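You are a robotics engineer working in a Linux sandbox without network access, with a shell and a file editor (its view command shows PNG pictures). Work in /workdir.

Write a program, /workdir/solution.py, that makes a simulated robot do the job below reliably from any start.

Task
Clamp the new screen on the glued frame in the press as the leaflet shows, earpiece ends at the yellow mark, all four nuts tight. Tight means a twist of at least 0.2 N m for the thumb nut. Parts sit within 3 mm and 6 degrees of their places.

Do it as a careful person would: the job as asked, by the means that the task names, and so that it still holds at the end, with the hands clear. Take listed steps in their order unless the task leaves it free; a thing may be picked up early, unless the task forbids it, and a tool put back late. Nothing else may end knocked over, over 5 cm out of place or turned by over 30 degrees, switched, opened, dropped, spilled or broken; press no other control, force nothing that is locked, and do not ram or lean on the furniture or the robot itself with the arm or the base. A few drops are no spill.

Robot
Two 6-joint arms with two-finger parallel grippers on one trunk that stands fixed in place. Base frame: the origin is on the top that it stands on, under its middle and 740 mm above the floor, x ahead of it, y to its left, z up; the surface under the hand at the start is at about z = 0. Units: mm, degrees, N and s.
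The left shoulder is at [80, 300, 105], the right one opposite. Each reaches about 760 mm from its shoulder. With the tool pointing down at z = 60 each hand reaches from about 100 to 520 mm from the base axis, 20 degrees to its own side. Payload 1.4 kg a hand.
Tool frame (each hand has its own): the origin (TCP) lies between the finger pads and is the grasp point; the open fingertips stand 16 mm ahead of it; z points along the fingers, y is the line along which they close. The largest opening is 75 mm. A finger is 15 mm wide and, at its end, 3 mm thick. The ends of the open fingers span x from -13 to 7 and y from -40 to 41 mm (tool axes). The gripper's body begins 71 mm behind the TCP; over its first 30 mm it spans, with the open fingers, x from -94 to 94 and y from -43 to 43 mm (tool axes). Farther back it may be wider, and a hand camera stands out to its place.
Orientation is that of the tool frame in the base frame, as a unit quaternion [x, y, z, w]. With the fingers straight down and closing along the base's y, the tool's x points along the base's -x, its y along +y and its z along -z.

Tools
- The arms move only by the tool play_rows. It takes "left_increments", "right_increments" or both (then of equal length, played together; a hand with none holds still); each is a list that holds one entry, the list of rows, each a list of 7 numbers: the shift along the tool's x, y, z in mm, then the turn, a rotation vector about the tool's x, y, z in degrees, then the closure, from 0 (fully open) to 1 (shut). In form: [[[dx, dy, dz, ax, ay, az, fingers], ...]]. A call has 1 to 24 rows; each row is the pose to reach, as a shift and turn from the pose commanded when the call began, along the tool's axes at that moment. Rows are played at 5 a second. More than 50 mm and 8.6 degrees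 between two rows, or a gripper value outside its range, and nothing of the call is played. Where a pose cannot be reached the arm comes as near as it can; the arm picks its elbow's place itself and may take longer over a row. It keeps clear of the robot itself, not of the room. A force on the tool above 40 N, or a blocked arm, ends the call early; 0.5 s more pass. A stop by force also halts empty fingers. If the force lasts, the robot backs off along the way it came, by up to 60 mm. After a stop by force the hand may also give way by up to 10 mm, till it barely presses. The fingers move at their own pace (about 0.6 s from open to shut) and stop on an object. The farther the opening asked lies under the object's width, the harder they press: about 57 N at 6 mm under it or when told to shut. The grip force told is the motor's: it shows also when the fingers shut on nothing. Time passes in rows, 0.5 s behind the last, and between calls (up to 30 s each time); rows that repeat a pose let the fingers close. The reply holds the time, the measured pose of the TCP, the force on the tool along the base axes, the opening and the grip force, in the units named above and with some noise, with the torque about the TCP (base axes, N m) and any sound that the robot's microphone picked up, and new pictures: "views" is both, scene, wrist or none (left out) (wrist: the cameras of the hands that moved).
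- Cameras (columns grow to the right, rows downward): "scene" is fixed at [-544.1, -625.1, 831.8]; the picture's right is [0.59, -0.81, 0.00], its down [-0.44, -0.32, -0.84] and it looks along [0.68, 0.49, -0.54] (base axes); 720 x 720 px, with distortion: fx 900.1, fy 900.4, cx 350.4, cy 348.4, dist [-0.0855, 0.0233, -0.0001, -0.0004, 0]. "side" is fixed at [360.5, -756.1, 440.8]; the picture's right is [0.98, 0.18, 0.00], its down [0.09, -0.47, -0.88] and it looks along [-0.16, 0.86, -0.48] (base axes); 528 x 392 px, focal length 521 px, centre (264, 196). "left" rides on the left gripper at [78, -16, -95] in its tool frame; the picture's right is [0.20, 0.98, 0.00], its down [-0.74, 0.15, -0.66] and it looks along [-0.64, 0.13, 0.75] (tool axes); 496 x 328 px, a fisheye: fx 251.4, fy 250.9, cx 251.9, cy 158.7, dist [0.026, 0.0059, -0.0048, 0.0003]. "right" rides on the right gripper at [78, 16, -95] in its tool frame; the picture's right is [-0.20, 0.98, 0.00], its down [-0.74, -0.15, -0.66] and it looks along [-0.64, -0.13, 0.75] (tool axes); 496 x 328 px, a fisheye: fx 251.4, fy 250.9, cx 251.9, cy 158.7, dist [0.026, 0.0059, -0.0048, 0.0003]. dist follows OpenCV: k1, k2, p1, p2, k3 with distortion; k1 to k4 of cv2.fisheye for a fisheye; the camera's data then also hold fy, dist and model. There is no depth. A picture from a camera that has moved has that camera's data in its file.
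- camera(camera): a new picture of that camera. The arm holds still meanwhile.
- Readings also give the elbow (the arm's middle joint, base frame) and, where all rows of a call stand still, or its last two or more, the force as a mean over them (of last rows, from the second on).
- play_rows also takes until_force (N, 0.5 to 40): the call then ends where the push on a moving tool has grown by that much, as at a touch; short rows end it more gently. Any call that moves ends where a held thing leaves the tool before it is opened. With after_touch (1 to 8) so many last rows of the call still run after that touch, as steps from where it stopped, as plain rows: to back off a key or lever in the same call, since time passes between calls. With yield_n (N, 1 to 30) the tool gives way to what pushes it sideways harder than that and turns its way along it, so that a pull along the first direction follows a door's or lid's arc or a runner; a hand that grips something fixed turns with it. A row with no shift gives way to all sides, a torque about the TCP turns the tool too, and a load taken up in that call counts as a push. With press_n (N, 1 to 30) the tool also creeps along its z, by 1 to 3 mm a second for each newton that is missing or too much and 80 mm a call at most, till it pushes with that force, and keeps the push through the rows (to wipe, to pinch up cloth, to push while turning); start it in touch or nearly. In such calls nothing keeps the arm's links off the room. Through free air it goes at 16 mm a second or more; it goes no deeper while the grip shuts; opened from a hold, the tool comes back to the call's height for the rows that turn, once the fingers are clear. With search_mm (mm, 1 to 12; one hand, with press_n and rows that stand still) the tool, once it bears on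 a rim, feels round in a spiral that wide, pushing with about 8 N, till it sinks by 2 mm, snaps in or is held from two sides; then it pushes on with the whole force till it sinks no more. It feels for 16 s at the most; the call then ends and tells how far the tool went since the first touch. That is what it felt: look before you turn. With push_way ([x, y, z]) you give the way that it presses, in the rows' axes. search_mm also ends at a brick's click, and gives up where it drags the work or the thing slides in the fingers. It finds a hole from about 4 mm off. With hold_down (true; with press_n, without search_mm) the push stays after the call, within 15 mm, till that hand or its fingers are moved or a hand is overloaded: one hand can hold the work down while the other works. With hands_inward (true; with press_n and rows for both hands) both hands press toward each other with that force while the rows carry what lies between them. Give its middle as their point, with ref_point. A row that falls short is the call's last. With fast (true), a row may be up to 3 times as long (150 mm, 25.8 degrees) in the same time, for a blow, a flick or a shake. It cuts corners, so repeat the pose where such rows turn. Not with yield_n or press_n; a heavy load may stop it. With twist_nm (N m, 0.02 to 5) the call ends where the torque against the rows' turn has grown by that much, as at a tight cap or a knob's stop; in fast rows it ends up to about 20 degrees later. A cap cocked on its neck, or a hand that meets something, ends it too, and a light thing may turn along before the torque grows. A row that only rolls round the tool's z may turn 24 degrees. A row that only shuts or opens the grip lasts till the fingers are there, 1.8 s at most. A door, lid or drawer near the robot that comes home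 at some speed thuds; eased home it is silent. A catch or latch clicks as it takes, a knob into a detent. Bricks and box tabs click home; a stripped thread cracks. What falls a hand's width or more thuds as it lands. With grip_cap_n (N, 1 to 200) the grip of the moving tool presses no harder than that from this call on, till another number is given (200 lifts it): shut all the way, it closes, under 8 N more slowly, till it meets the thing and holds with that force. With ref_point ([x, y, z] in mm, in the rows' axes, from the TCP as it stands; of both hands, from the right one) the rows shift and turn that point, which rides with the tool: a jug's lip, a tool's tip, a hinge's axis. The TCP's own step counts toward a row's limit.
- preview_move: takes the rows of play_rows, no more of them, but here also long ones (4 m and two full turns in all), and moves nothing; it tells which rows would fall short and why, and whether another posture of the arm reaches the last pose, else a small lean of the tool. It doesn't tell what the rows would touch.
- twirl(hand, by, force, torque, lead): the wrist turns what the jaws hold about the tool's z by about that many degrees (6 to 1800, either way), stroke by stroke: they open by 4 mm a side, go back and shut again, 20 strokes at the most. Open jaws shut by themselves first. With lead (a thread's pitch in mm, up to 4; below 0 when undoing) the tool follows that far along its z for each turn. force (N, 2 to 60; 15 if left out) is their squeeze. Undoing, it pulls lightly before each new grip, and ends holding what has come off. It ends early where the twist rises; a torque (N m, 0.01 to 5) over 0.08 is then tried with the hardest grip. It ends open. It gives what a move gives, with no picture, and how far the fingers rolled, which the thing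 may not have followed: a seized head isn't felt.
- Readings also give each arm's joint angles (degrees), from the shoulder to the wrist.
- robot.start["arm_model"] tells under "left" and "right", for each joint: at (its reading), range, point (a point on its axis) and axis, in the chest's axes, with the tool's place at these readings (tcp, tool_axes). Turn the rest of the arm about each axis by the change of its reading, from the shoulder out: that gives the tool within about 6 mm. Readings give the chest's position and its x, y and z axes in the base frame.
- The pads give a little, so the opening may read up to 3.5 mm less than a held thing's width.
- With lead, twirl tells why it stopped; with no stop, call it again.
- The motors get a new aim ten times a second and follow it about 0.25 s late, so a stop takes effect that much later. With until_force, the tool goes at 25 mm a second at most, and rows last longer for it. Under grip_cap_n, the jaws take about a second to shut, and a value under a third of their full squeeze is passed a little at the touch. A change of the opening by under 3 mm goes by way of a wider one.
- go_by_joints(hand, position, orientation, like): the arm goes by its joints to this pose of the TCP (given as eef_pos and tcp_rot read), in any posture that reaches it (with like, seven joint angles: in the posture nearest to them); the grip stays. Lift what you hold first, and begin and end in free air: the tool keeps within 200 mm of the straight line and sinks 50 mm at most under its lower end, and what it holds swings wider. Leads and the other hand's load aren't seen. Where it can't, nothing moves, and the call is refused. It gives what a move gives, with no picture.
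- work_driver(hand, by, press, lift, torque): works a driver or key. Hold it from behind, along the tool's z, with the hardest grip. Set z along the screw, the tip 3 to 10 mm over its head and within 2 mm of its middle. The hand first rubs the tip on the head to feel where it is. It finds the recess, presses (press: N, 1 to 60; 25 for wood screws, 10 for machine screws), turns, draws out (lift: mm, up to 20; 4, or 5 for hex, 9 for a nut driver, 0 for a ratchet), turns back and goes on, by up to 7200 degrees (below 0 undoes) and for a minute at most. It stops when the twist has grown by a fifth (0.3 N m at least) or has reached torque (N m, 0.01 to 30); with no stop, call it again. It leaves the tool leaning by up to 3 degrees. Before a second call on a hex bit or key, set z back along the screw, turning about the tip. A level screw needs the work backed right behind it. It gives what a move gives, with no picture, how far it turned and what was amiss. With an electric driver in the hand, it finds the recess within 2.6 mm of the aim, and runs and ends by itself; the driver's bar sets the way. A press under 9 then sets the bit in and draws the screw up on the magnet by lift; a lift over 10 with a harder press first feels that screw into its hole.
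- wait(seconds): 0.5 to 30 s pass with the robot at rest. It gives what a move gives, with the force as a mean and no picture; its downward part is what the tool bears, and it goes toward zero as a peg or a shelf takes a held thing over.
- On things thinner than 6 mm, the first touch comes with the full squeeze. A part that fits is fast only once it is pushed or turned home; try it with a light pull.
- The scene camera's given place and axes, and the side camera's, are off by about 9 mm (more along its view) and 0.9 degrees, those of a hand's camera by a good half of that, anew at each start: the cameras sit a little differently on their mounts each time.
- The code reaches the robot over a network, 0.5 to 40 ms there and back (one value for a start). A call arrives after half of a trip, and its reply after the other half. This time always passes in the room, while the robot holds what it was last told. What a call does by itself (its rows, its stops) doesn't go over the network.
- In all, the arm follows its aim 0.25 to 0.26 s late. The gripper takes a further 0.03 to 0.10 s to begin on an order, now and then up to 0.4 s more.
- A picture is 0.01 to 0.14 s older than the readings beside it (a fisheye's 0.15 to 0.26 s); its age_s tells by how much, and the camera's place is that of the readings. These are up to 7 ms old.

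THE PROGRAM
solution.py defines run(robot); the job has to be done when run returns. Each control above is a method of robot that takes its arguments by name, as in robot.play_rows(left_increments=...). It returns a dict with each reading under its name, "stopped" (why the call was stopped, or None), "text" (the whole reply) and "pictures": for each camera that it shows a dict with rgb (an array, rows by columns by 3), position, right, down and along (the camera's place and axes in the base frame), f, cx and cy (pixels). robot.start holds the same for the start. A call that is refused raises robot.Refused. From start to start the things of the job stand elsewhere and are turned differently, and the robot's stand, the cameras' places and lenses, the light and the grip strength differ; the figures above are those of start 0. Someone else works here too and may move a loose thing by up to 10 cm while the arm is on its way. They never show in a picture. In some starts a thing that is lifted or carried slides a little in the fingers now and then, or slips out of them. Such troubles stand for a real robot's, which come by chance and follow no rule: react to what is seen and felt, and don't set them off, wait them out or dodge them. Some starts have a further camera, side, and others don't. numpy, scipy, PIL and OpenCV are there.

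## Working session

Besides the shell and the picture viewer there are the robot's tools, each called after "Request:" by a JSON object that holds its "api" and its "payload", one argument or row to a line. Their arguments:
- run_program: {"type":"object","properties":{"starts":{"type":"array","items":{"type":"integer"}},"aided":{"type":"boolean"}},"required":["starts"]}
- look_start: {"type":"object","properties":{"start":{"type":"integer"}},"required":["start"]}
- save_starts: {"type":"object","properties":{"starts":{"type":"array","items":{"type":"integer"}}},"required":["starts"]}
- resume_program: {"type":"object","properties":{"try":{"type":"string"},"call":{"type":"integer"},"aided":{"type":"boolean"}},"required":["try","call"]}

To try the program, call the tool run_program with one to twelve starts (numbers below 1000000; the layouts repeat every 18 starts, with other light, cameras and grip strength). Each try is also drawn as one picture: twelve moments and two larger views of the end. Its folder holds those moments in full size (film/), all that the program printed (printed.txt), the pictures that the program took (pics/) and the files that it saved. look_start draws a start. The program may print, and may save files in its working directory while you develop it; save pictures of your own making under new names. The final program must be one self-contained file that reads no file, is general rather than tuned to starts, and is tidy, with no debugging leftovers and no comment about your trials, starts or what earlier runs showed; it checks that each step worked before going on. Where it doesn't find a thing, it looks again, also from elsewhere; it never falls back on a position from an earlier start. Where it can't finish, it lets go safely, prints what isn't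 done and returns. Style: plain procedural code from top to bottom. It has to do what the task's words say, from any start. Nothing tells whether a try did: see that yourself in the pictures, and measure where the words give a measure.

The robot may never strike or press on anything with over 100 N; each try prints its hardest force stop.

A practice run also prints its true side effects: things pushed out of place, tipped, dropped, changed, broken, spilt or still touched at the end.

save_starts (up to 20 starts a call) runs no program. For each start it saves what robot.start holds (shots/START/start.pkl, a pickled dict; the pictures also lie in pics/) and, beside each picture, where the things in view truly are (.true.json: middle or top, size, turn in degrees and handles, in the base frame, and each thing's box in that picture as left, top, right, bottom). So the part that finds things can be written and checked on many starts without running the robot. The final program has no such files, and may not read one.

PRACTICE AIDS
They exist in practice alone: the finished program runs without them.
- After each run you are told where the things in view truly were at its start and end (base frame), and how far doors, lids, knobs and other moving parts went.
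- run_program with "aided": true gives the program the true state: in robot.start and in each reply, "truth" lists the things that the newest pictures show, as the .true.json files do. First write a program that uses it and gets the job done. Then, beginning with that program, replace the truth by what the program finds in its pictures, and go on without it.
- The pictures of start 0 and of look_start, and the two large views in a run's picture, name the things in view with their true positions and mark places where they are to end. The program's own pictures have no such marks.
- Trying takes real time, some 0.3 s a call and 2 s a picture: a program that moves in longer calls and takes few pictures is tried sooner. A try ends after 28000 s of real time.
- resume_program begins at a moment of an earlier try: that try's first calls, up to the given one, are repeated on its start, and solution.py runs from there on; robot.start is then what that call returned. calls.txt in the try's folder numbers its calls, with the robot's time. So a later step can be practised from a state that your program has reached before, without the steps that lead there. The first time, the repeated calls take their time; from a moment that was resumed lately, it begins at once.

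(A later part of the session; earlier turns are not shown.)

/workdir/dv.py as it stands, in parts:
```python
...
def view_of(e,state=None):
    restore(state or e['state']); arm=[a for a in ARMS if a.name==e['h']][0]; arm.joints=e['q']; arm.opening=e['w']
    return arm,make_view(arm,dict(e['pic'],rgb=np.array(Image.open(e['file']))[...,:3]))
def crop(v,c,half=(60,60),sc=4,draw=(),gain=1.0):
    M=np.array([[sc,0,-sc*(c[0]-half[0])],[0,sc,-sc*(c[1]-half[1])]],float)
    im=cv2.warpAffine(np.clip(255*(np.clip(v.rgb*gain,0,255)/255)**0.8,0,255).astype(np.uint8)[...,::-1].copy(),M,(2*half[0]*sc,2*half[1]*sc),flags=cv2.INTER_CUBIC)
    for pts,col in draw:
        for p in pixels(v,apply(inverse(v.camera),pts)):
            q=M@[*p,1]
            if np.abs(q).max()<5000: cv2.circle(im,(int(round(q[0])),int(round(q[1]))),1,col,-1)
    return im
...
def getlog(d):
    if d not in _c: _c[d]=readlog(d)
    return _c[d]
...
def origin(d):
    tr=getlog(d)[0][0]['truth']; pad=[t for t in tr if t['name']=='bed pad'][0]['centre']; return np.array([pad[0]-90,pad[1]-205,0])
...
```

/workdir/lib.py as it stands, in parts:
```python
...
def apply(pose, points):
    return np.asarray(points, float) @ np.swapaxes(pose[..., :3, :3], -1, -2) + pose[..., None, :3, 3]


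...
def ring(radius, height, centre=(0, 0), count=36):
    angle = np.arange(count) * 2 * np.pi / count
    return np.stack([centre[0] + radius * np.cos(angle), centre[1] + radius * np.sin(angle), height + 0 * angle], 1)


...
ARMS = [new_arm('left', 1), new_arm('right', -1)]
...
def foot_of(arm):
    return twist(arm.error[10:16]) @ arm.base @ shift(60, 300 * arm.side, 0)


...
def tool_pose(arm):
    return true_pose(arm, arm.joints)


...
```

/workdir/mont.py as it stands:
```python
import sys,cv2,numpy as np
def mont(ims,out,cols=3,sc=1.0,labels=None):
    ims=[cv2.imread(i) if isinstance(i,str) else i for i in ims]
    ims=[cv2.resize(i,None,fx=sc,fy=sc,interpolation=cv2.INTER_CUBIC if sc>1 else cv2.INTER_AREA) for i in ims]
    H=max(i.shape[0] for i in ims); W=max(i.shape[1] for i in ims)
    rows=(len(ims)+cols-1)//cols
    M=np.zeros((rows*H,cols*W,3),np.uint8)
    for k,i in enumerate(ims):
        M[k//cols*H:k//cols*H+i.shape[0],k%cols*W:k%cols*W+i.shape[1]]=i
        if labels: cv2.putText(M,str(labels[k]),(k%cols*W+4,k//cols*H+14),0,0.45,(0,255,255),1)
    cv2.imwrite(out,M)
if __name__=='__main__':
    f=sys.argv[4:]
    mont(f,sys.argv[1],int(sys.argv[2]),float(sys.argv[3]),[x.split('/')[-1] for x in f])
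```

```bash
cd /workdir && sed -n '115,258p' src/d_parts.py; sed -n '150,215p' src/b_vision.py
```

```text
def part_edges(kind, view, transform):
    """The outline and the bores of a part, for fit_pose."""
    eye = inverse(transform)[:3, 3]
    step = np.linalg.norm(eye) / view.focal[0]
    if kind is NUT:
        edges = nut_edges(eye, step)
    else:
        edges, face = [(*sample_line(outline(kind.body, eye), step * (1.5 if kind.round else 3)), kind.edge)], np.sign(eye[2])
        if abs(eye[2]) > 0.3 * np.linalg.norm(eye) and step < 0.87:
            edges += [(*sample_line(ring(radius, face * kind.half, centre)[::int(face)], 1.0), dark) for radius, centre in kind.bores]
    return [(points, directions, cue, ~hidden(view, apply(view.camera @ transform, points))) for points, directions, cue in edges]


def mean_colour(cue, points, view):
    """How strongly the points that a view shows have a colour: the sum and their number."""
    spots = pixels(view, apply(inverse(view.camera), points))
    column, row = np.round(spots[in_mask(view.free, spots) & ~hidden(view, points)]).astype(int).T
    return cue(view.rgb[row, column]).sum(), len(row)


def colour_match(kind, pose, views):
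    """How well the colours in the views fit a part at this pose, from about 0 to 1."""
    def mean(cue, points_for):
        total, count = np.sum([mean_colour(cue, apply(pose, points_for(view)), view) for view in views], 0)
        return total / max(count, 6)

    def drawn_in(view):
        points, _ = sample_line(outline(kind.body, (inverse(pose) @ view.camera)[:3, 3]), 2)
        return points * (1 - 2.5 / np.abs(kind.body).max(0))

    def stem(view):
        return ring(0.7, -16, count=6 * int((inverse(pose) @ view.camera)[2, 3] < -16))

    if kind is PEG:   # its stem is not red, which tells the way it points when it lies
        return mean(crimson, drawn_in) - mean(crimson, stem)
    if kind is SPACER:
        return max((mean(white, drawn_in) + mean(pale, drawn_in)) / 2, 0.6 * mean(white, lambda view: kind.marks[0][1]))
    if kind.symmetric:
        return mean(kind.edge, drawn_in)
    return sum(weight * mean(cue, lambda view: points) for cue, points, weight in kind.marks)


def views_of(point, views, most):
    """The nearest views that show this point."""
    seen = []
    for view in views:
        local = apply(inverse(view.camera), point + np.vstack([np.eye(3), -np.eye(3)]) * 6)
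        seen.append((np.linalg.norm(local[0]) / (in_mask(view.free, pixels(view, local)).mean() + 1e-6), len(seen)))
    return [views[k] for distance, k in sorted(seen)[:most] if distance < min(600, 1.7 * min(seen)[0])]


def resting_poses(kind, place, heading, floor):
    """Ways in which a part may lie at a place, as (pose, spread for the fit, head start in the score)."""
    under = patch(kind.width / 2, kind.length / 2, 0)
    under = apply(turn('z', heading), under[np.linalg.norm(under, axis=1) < (kind.width / 2 + 4 if kind.round else 999)])
    heights = height_at(floor, under[:, :2] + place)
    levels = set(heights[np.linalg.norm(under, axis=1) < (12 if kind is NUT else 7)].tolist()) if kind.round else {heights.max()}
    ways = [(shift(*place, level + kind.foot) @ turn('z', heading), [8, 8, 1.2, 0.01, 0.01, 0.15], 0.08) for level in levels]
    at_step = np.ptp(heights) > 3
    leans = [90] if kind is not NUT else [11, 45, 90] if at_step else [45, 90]
    toppled = list(product(range(0, 180 if kind is SPACER else 360, 45), leans))
    for level, (angle, lean) in product(levels if kind.round else [], toppled + [(0, 180)] * (kind is NUT)):
        attitude = turn('z', np.radians(angle)) @ turn('y', np.radians(lean))
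        pose = shift(*place, level - apply(attitude, kind.solid)[:, 2].min()) @ attitude
        ways.append((pose, [8, 8, 1.2, 0.01, 0.03 if kind is PEG else 0.015, 0.5], 0))
    if kind not in (PEG, NUT) and at_step:
        # Over a step it may lean: the lowest plane that clears the floor under it, for a few middles of weight.
        angle, rise = (a.ravel() for a in np.meshgrid(np.arange(48) * np.pi / 24, np.tan(np.radians(np.arange(2, 46, 2)))))
        slopes = np.stack([np.cos(angle), np.sin(angle)], 1) * rise[:, None]
        lifts = (heights - slopes @ under[:, :2].T).max(1)
        for k in {np.argmin(lifts + slopes @ middle[:2]) for middle in ring(4, 0, count=4)}:
            lean = turn('z', angle[k]) @ turn('y', -np.arctan(rise[k])) @ turn('z', heading - angle[k])
            if rise[k] > 0.05:
                ways.append((shift(*place, lifts[k] + kind.foot) @ lean,
                             [5, 5, 2, 0.2, 0.2, 0.1] if kind.round else [8, 8, 2, 0.03, 0.08, 0.15], 0.02))
    if not kind.symmetric:
        ways += [(pose @ turn('z', np.pi), spread, bonus) for pose, spread, bonus in ways]
    return ways


def fit_part(kind, pose, spread, views, reaches):
    """Fit a part to views; spread is along and about level axes that have the part's heading."""
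    frame = shift(pose[:3, 3]) @ turn('z', heading_of(pose))
    lean = inverse(frame) @ pose

    def edges(view, transform):
        return [(apply(lean, points), directions @ lean[:3, :3].T, cue, clear)
                for points, directions, cue, clear in part_edges(kind, view, transform @ lean)]

    fit = fit_pose(frame, spread, views, lambda view, poses: inverse(view.camera) @ poses, edges, reaches,
                   0.8 if len(views) > 1 else 0.05)
    fit.kind, fit.pose = kind, fit.pose @ lean
    fit.colour = colour_match(kind, fit.pose, views)
    return fit


def along_sight(point, height, view):
    """A point moved to another height along the line on which a view sees it."""
    sight = point - view.camera[:3, 3]
    return np.append((point + sight * (height - point[2]) / min(sight[2], -0.6 * np.linalg.norm(sight)))[:2], height)


def best_fit(kind, point, heading, views, floor, reaches=(7, 5, 3, 2)):
    """The part as it lies where its middle seems to be at this point, or None."""
    def attempt(pose, spread, bonus):
        fit = fit_part(kind, pose, spread, views, reaches)
        fit.merit, fit.spread = fit.score + 0.3 * fit.colour + bonus, spread
        if kind is NUT:   # at a wrong height it looks too large or too small, or seems to be sunk in the mat
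            sunk = fit.pose[2, 3] < height_at(floor, ring(3, 0, fit.pose[:2, 3])).min() + 7
            fit.merit -= 0.4 * fit.bias ** 2 + 0.3 * sunk
        if abs(fit.pose[2, 2]) > 0.997 and abs(fit.pose[2, 3] - pose[2, 3]) < 3:
            fit.pose = shift(along_sight(fit.pose[:3, 3], pose[2, 3], views[0])) @ turn('z', heading_of(fit.pose))
        return fit

    views = views_of(point, views, 3)
    if not views:
        return None
    ways = resting_poses(kind, point[:2], heading, floor)
    for pose, _, _ in ways if kind.round else []:
        pose[:3, 3] = along_sight(point, pose[2, 3], views[0])
    fit = max((attempt(*way) for way in ways), key=lambda fit: fit.merit)
    if kind is PEG and abs(fit.pose[2, 2]) < 0.5:   # it may lie the other way round
        ends = [attempt(fit.pose @ shift(0, 0, slip) @ turn('y', np.pi), fit.spread, 0) for slip in (-6, 0, 6)]
        fit = max([fit] + ends, key=lambda fit: fit.merit)
    return fit


def convincing(fit, floor, least):
    """Whether a fit matches both outline and colour."""
    if fit and fit.kind is SPACER:   # it may lie in the shade, and the white rails and rack can look much like it
        raised_ground = height_at(floor, ring(8, 0, fit.pose[:2, 3])).max() > MAT_TOP
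        return fit.score > (0.62 if raised_ground else least) and fit.score + fit.colour > 2 * least
    return fit and min(fit.score, fit.colour + 0.05) > least


def close_fit(part, views):
    """A loose part as close looks show it; where the first fit is poor, a second one starts from it."""
    fit = best_fit(part.kind, part.pose[:3, 3], heading_of(part.pose), views, floor_map(), (14, 9, 6, 4, 3, 2))
    if fit and fit.score < 0.7:
        again = best_fit(part.kind, fit.pose[:3, 3], heading_of(fit.pose), views, floor_map(), (14, 9, 6, 4, 3, 2))
        fit = again if again and again.merit > fit.merit else fit
    return fit


def find_edges(view, spots, normals, reach, cue):
    """Along each normal, the offset and strength of the best edge where the cue is high within and low without."""
    offsets = np.arange(-reach - 3, reach + 3.1, 0.5)
    tangents = normals[:, ::-1] * [1, -1]
    profile = sum(cv2.remap(view.rgb, ((spots + aside * tangents)[:, None] + offsets[:, None] * normals[:, None])
                            .astype(np.float32), None, cv2.INTER_LINEAR, borderMode=cv2.BORDER_REPLICATE)
                  for aside in (-0.8, 0, 0.8)) / 3
    likeness = cue(profile)
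    change = np.linalg.norm(profile[:, 7:-3] - profile[:, 3:-7], axis=2)
    drop = np.clip(likeness[:, :-10] - likeness[:, 10:], 0, 1)[:, 1:-1]
    before, middle, after = change[:, :-2], change[:, 1:-1], change[:, 2:]
    strength = np.where((middle >= before) & (middle >= after), middle * drop, 0)
    offsets = offsets[6:-6]
    best = np.arange(len(spots)), np.argmax(np.sqrt(strength) * (1 - 0.4 * np.abs(offsets) / reach), 1)
    fraction = (before[best] - after[best]) / np.minimum(before[best] - 2 * middle[best] + after[best], -1e-6)
    return offsets[best[1]] + 0.25 * np.clip(fraction, -1, 1), strength[best]


def fit_pose(guess, spread, views, to_camera, edges, reaches, slack=0.05, whole=False):
    """Move a pose until a model's edges lie on those in the pictures.

    spread says how far off the guess may be along and about its own axes, slack by how many pixels each picture.
    to_camera(view, poses) gives the transforms from the model to the camera; edges(view, transform) lists the model's
    edges as (points, directions, cue, which are not hidden). With whole, edges count also where the fingers show.
    The result holds the pose and how many of the points in sight match.
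    """
    pose = guess
    nudge = np.array([1e-3] * 3 + [1e-5] * 3)
    nudges = twist(np.vstack([0 * nudge, np.diag(nudge)]))
    # Unknowns: the step of the pose, how far outward all edges seem to lie, and the shift of each picture.
    firmness = np.diag(np.concatenate([spread, [0.25], [slack] * 2 * len(views)]) ** -2.0)
    step = np.zeros(len(firmness))
    for reach in reaches:
        slopes, gaps, sighted = [np.zeros((0, len(step)))], [np.zeros(0)], 0
        for view, column in zip(views, range(7, len(step), 2)):
            transforms, moved = to_camera(view, pose @ nudges), step[column:column + 2]
            mask = view.whole if whole else view.free
            for points, directions, cue, clear in edges(view, transforms[0]):
                spots = pixels(view, apply(transforms, points))
                normals = unit(pixels(view, apply(transforms[0], points + 0.2 * directions)) - spots[0])[:, ::-1] * [-1, 1]
                shown = in_mask(mask, spots[0]) & clear
                if not shown.any():
                    continue
                spots, normals = spots[:, shown] + moved, normals[shown]
                gap, strength = find_edges(view, spots[0], normals, reach, cue)
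                found = (strength > 4) & in_mask(mask, spots[0] + gap[:, None] * normals)
                slope = np.zeros((len(gap), len(step)))
                slope[:, :6] = ((spots[1:] - spots[0]) * normals).sum(2).T / nudge
                slope[:, 6], slope[:, column:column + 2] = 1, normals
                slopes.append(slope[found])
                gaps.append((gap + normals @ moved)[found])
                sighted += len(gap)
        slope, gap = np.vstack(slopes), np.concatenate(gaps)
        drift, step[:6] = np.append(step_between(guess, pose), 0 * step[6:]), 0
        for _ in range(6):
            weight = 2 / (1 + ((slope @ step - gap) / max(reach / 5, 0.5)) ** 2) / max(1, reach / 3) ** 2
            step = np.linalg.solve(slope.T * weight @ slope + firmness, slope.T * weight @ gap - firmness @ drift)
        pose = pose @ twist(step[:6])
    misses = slope @ step - gap
    matched = int(np.sum(np.abs(misses) < 0.9))
    return Record(pose=pose, sighted=sighted, matched=matched, share=matched / max(sighted, 12), bias=step[6],
                  score=np.exp(-2 * misses ** 2).sum() / max(sighted, 12), certainty=(slope.T * weight @ slope)[:6, :6])


# ---------------------------------------------------------------- colours
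```

View /workdir/v/a.png

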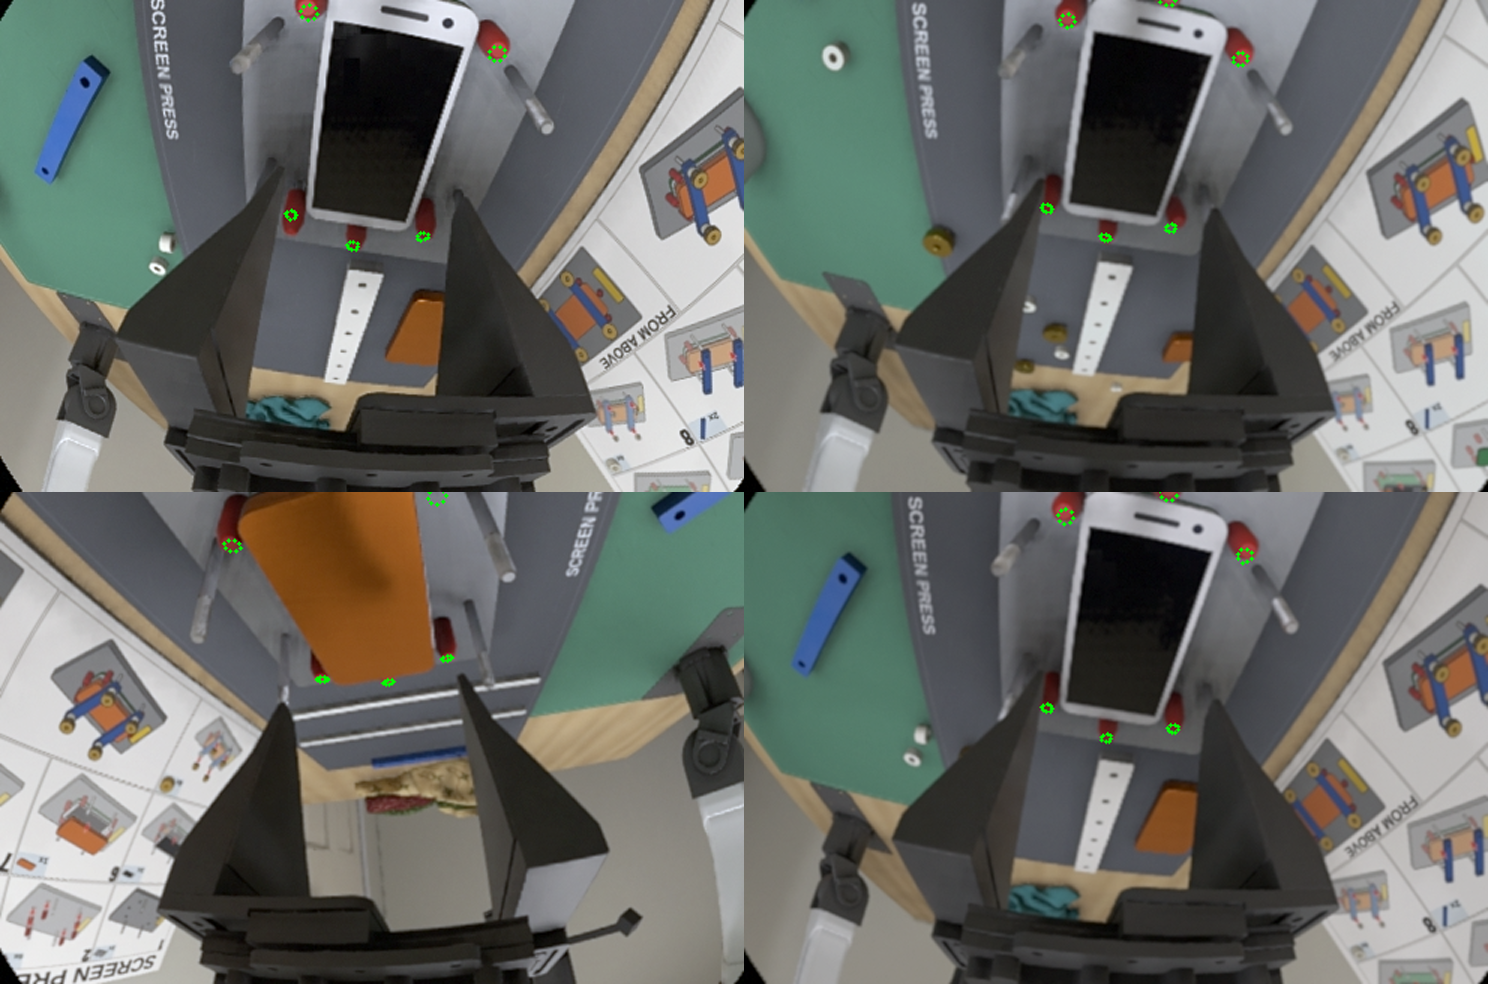

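```bash
cd /workdir && cat > t117.py <<'E'
from dv import *
ims=[]
for d in ('030_start14','030_start68'):
    L,P=getlog(d); o=origin(d)
    es=[e for e in P if e['held'] and e['held'][0]=='clamp bar']
    for e in [es[1],es[5]] if d=='030_start14' else [es[1],es[5]]:
        arm,v=view_of(e); print(d,e['t'],np.degrees(e['q']).round(),tool_pose(arm)[:3].round(2).tolist())
        f=foot_of(ARMS[1])
        ims.append(crop(v,(248,164),(248,164),1,[(apply(f,np.vstack([ring(32,h) for h in (0,30,60)])),(0,255,0))]))
    if d=='030_start14':
      for e in L:
        if e['tag']=='play' and es[1]['t']-1<e['t']<es[1]['t']+22 or e['tag']=='play' and es[4]['t']-8<e['t']<es[5]['t']+18:
            print(round(e['t']),e['T'][:3,3].round(1),e['T'][:3,2].round(2),e['F'].round(),[((np.array(t['centre'])-o).round().tolist(),t['tilt'],t['yaw']) for t in e['truth'] or [] if ('bar' in t['name'] or 'peg' in t['name']) and t['centre'][0]-o[0]<-190 and t['centre'][1]-o[1]<150])
print(foot_of(ARMS[1])[:3,3],foot_of(ARMS[0])[:3,3])
mont(ims,'v/a.png',2,1.5)
E
OMP_NUM_THREADS=1 python t117.py
```

```text
030_start14 426.5 [-86.  38.  59.  67.   5.  20.] [[0.33, 0.94, -0.08, -237.53], [0.91, -0.34, -0.22, -199.91], [-0.24, 0.0, -0.97, 87.57]]
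030_start14 612.6 [ -72.   38.   62.   73.   12. -106.] [[-0.84, -0.52, -0.16, -201.7], [-0.51, 0.85, -0.12, -211.83], [0.2, -0.02, -0.98, 95.74]]
426 [-237.6 -199.9   87.8] [-0.08 -0.22 -0.97] [ 0. -1.  1.] [([-232.0, -260.0, 17.0], 0, 131.0), ([-238.0, -201.0, 71.0], 1, 160.0)]
426 [-237.5 -199.9   87.6] [-0.08 -0.22 -0.97] [ 1. -2.  0.] [([-232.0, -260.0, 17.0], 0, 131.0), ([-238.0, -201.0, 71.0], 1, 160.0)]
429 [-236.8 -198.    69.2] [-0.07 -0.23 -0.97] [0. 1. 3.] [([-232.0, -260.0, 17.0], 0, 131.0), ([-237.0, -202.0, 53.0], 7, 160.0)]
431 [-229.4 -204.9   52.4] [-0.05 -0.25 -0.97] [ 2. -0.  1.] [([-232.0, -260.0, 17.0], 0, 131.0), ([-228.0, -210.0, 36.0], 26, 161.0)]
434 [-229.5 -205.6   50.8] [-0.05 -0.26 -0.96] [ 4. -0.  5.] [([-232.0, -260.0, 17.0], 0, 131.0), ([-227.0, -210.0, 34.0], 27, 161.0)]
436 [-230.3 -205.3   50.8] [-0.05 -0.26 -0.96] [ 5.  2. 10.] [([-232.0, -260.0, 17.0], 0, 131.0), ([-227.0, -210.0, 34.0], 28, 161.0)]
438 [-227.4 -206.2   49.3] [-0.08 -0.23 -0.97] [1. 1. 8.] [([-232.0, -260.0, 17.0], 0, 131.0), ([-225.0, -211.0, 34.0], 27, 160.0)]
440 [-226.4 -206.8   49.5] [-0.09 -0.22 -0.97] [3. 2. 8.] [([-232.0, -260.0, 17.0], 0, 131.0), ([-224.0, -212.0, 33.0], 27, 160.0)]
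442 [-242.2 -196.7   64.2] [-0.13 -0.11 -0.98] [-1.  3. -1.] [([-232.0, -260.0, 17.0], 0, 131.0), ([-243.0, -200.0, 46.0], 23, 158.0)]
442 [-243.3 -196.1   65.3] [-0.14 -0.11 -0.98] [-0.  1. -1.] [([-232.0, -260.0, 17.0], 0, 131.0), ([-244.0, -199.0, 47.0], 23, 158.0)]
599 [-244.6  105.2   38.3] [ 0.08 -0.09 -0.99] [-0.  1. -0.] [([-232.0, -260.0, 17.0], 0, 131.0), ([-240.0, 101.0, 5.0], 0, -135.0)]
601 [-244.6  105.5   18.8] [ 0.09 -0.08 -0.99] [ 0. -1. -0.] [([-232.0, -260.0, 17.0], 0, 131.0), ([-240.0, 101.0, 5.0], 0, -135.0)]
602 [-244.6  105.5   18.8] [ 0.09 -0.08 -0.99] [-0.  1.  0.] [([-232.0, -260.0, 17.0], 0, 131.0), ([-240.0, 102.0, 5.0], 0, -135.0)]
604 [-246.2  105.4   60.8] [ 0.07 -0.09 -0.99] [-1. -0. -7.] [([-232.0, -260.0, 17.0], 0, 131.0), ([-242.0, 99.0, 46.0], 16, -135.0)]
604 [-246.1  105.3   60.8] [ 0.07 -0.09 -0.99] [-2.  0. -5.] [([-232.0, -260.0, 17.0], 0, 131.0), ([-242.0, 99.0, 46.0], 16, -135.0)]
611 [-202.6 -213.9  186.8] [-0.14 -0.25 -0.96] [ 0. -0.  0.] [([-232.0, -260.0, 17.0], 0, 131.0), ([-203.0, -216.0, 170.0], 9, -59.0)]
612 [-202.  -211.9   96.2] [-0.16 -0.12 -0.98] [ 1. -0.  1.] [([-232.0, -260.0, 17.0], 0, 131.0), ([-201.0, -211.0, 79.0], 3, -59.0)]
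613 [-201.7 -211.8   95.7] [-0.16 -0.12 -0.98] [ 0.  0. -1.] [([-232.0, -260.0, 17.0], 0, 131.0), ([-201.0, -211.0, 79.0], 3, -59.0)]
615 [-201.3 -210.8   62.1] [-0.16 -0.1  -0.98] [-1.  0.  0.] [([-232.0, -260.0, 17.0], 0, 131.0), ([-200.0, -210.0, 45.0], 3, -58.0)]
618 [-201.5 -210.6   40.5] [-0.17 -0.1  -0.98] [-0.  2. -1.] [([-232.0, -260.0, 17.0], 0, 131.0), ([-200.0, -210.0, 23.0], 3, -58.0)]
620 [-201.8 -211.9   42.5] [-0.16 -0.1  -0.98] [ 0.  0. -1.] [([-232.0, -260.0, 17.0], 0, 131.0), ([-200.0, -212.0, 25.0], 3, -58.0)]
623 [-193.5 -228.8   44. ] [-0.16 -0.1  -0.98] [ 0.  1. -1.] [([-225.0, -274.0, 6.0], 90, -152.0), ([-193.0, -229.0, 26.0], 3, -59.0)]
625 [-197.6 -221.6   38.7] [-0.17 -0.1  -0.98] [ 1.  0. -1.] [([-225.0, -274.0, 6.0], 90, -152.0), ([-196.0, -221.0, 21.0], 3, -59.0)]
626 [-195.2 -220.8   66.4] [-0.15 -0.06 -0.99] [-0. -1. -7.] [([-225.0, -274.0, 6.0], 90, -152.0), ([-194.0, -221.0, 47.0], 15, -59.0)]
030_start68 455.7 [-87.  38.  60.  67.   5.  21.] [[0.34, 0.94, -0.08, -240.09], [0.91, -0.35, -0.21, -197.35], [-0.23, -0.0, -0.97, 83.76]]
030_start68 644.4 [ -72.   40.   59.   76.   11. -104.] [[-0.86, -0.48, -0.14, -199.97], [-0.47, 0.88, -0.1, -212.51], [0.17, -0.02, -0.99, 95.42]]
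[-287.91 -351.14   -2.47] [-269.26  249.16   -4.09]
```

View /workdir/v/a.png

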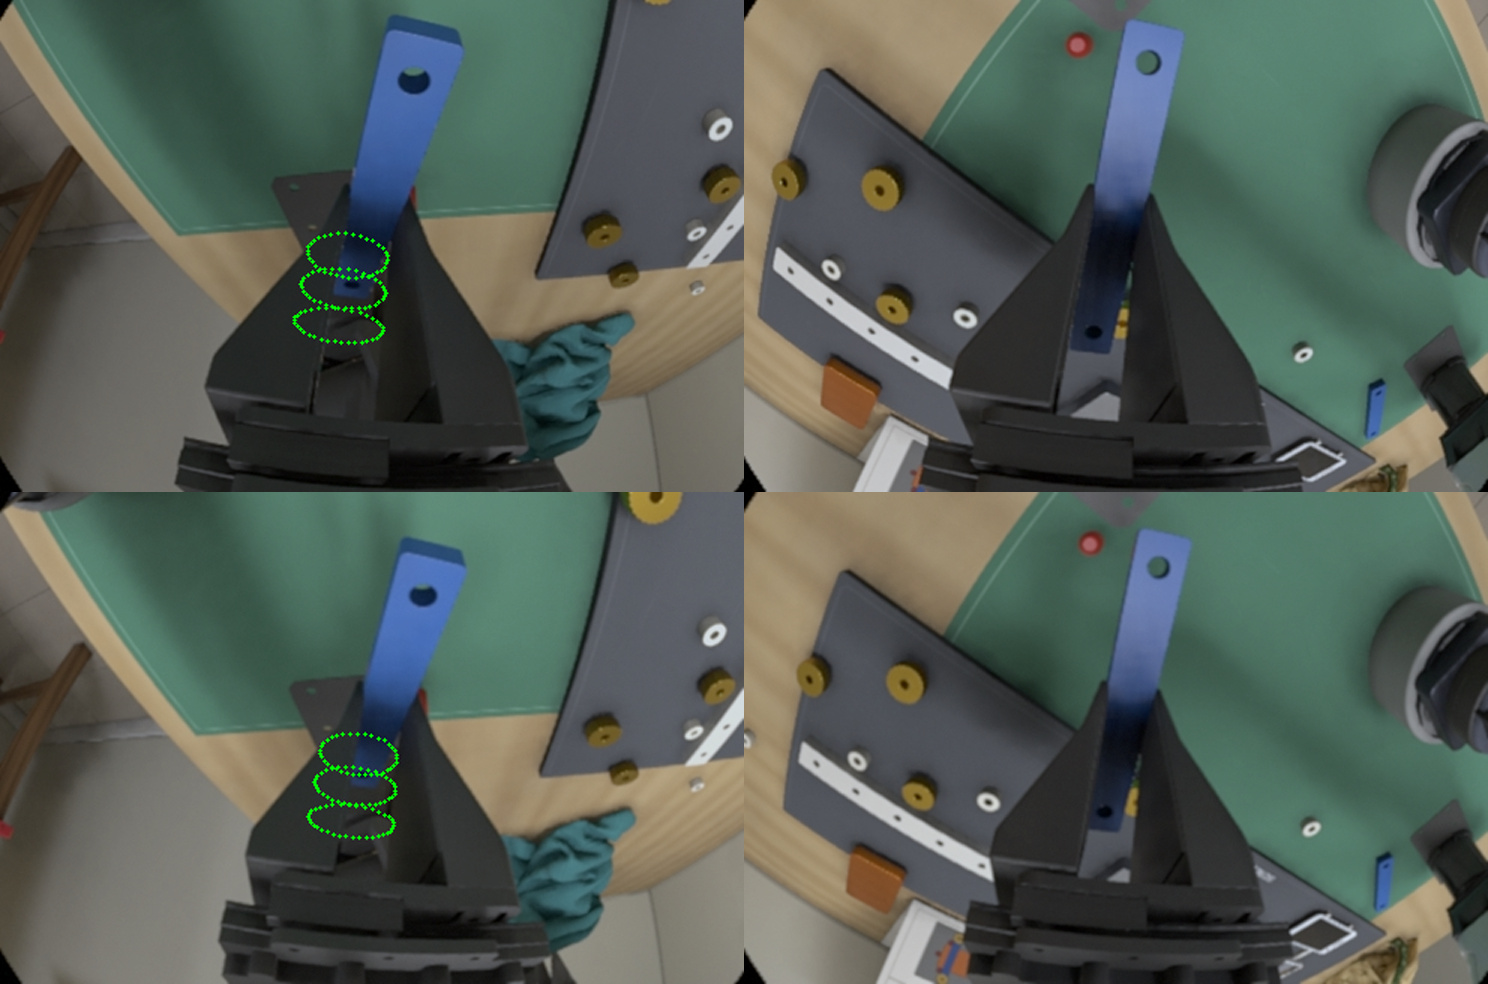

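```bash
cd /workdir && cat > t118.py <<'E'
import glob,re,collections,numpy as np
S=collections.defaultdict(list)
for f in sorted(glob.glob('runs/02[1357]_*/notes.txt')+glob.glob('runs/030_*/notes.txt')):
    held=None;kind=None;prev=None;rake=False
    for l in open(f):
        m=re.match(r'(stop peg|bed pad|glued frame|new screen|pressure plate|clamp bar|spacer|thumb nut|rake|shove) ',l)
        if m: kind=m[1]; held=None
        if l.startswith('  grip'): held=kind
        if l.startswith('  settle'):
            v=np.array(re.match(r'  settle \[(.*?)\]',l)[1].split(),float)
            S[held].append((v,prev,f[5:-10])); prev=v
        else: prev=None
for k,L in S.items():
    V=np.array([v for v,_,_ in L]); n=np.linalg.norm(V,axis=1)
    print(k,len(L),'z',np.percentile(V[:,2],[0,1,50,99,100]).round(1),'xy',np.percentile(np.linalg.norm(V[:,:2],axis=1),[50,99,100]).round(1))
    print('    ',[(f[:3]+f[9:],v.round().tolist(),p is not None and round(np.linalg.norm(p))) for v,p,f in L if np.linalg.norm(v)>(13 if k in('pressure plate','clamp bar') else 7) and k!='rake' or p is not None and np.linalg.norm(v)>max(5,0.8*np.linalg.norm(p)) and k!='rake'])
E
python t118.py | cut -c1-900
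```

```text
None 905 z [-4.5 -3.  -0.2  3.5  4.7] xy [0.8 4.3 6.5]
     [('02330', [1.0, -6.0, -1.0], 7)]
stop peg 562 z [-24.9 -21.3   0.7   7.7  13.7] xy [0.9 2.6 5.4]
     [('02325', [-0.0, 3.0, 7.0], False), ('0252', [0.0, 0.0, 8.0], False), ('0255', [1.0, -1.0, 8.0], False), ('0275', [-0.0, -1.0, 5.0], 5), ('03014', [-1.0, -1.0, -21.0], False), ('03014', [0.0, 2.0, 14.0], 21), ('03014', [0.0, 1.0, 9.0], 14), ('03014', [1.0, -1.0, -23.0], False), ('03014', [1.0, -1.0, -22.0], 23), ('03014', [1.0, -2.0, -22.0], 22), ('03014', [-2.0, -5.0, 10.0], False), ('03050', [1.0, 0.0, 9.0], 2), ('03050', [2.0, -1.0, -25.0], False), ('03050', [2.0, -1.0, -24.0], 25), ('03050', [1.0, -2.0, -23.0], 24), ('03068', [3.0, 1.0, 8.0], False)]
bed pad 146 z [-3.7 -2.7  1.9  7.2  8.5] xy [0.9 2.7 3.2]
     [('02110', [1.0, -1.0, 7.0], False), ('02516', [1.0, -2.0, 8.0], False), ('02710', [0.0, -2.0, 7.0], False)]
glued frame 57 z [-2.5 -1.5  1.8  6.2  6.4] xy [1.1 2.3 2.3]
     []
new screen 40 z [-2.4 -2.   1.2  6.   6.4] xy [0.9 2.4 2.4]
     []
pressure plate 104 z [-6.8 -6.1  2.6 11.6 14.3] xy [1.5 6.2 6.7]
     [('0214', [2.0, 6.0, 14.0], False), ('0217', [1.0, 2.0, 5.0], 7), ('03020', [0.0, -0.0, -6.0], 5)]
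clamp bar 31 z [-0.8 -0.6  1.6  7.2  7.9] xy [1.  2.5 2.8]
     [('02335', [0.0, -2.0, 5.0], 3)]
spacer 59 z [-5.6 -4.7  0.2  6.   6.1] xy [1.1 2.4 2.7]
     []
thumb nut 74 z [-3.5 -3.4  1.5  6.3  6.7] xy [0.9 3.2 3.4]
     [('02325', [2.0, 1.0, 7.0], False)]
rake 55 z [-16.  -15.    0.2   9.4  12.5] xy [ 1.7 20.9 23.2]
     []
```

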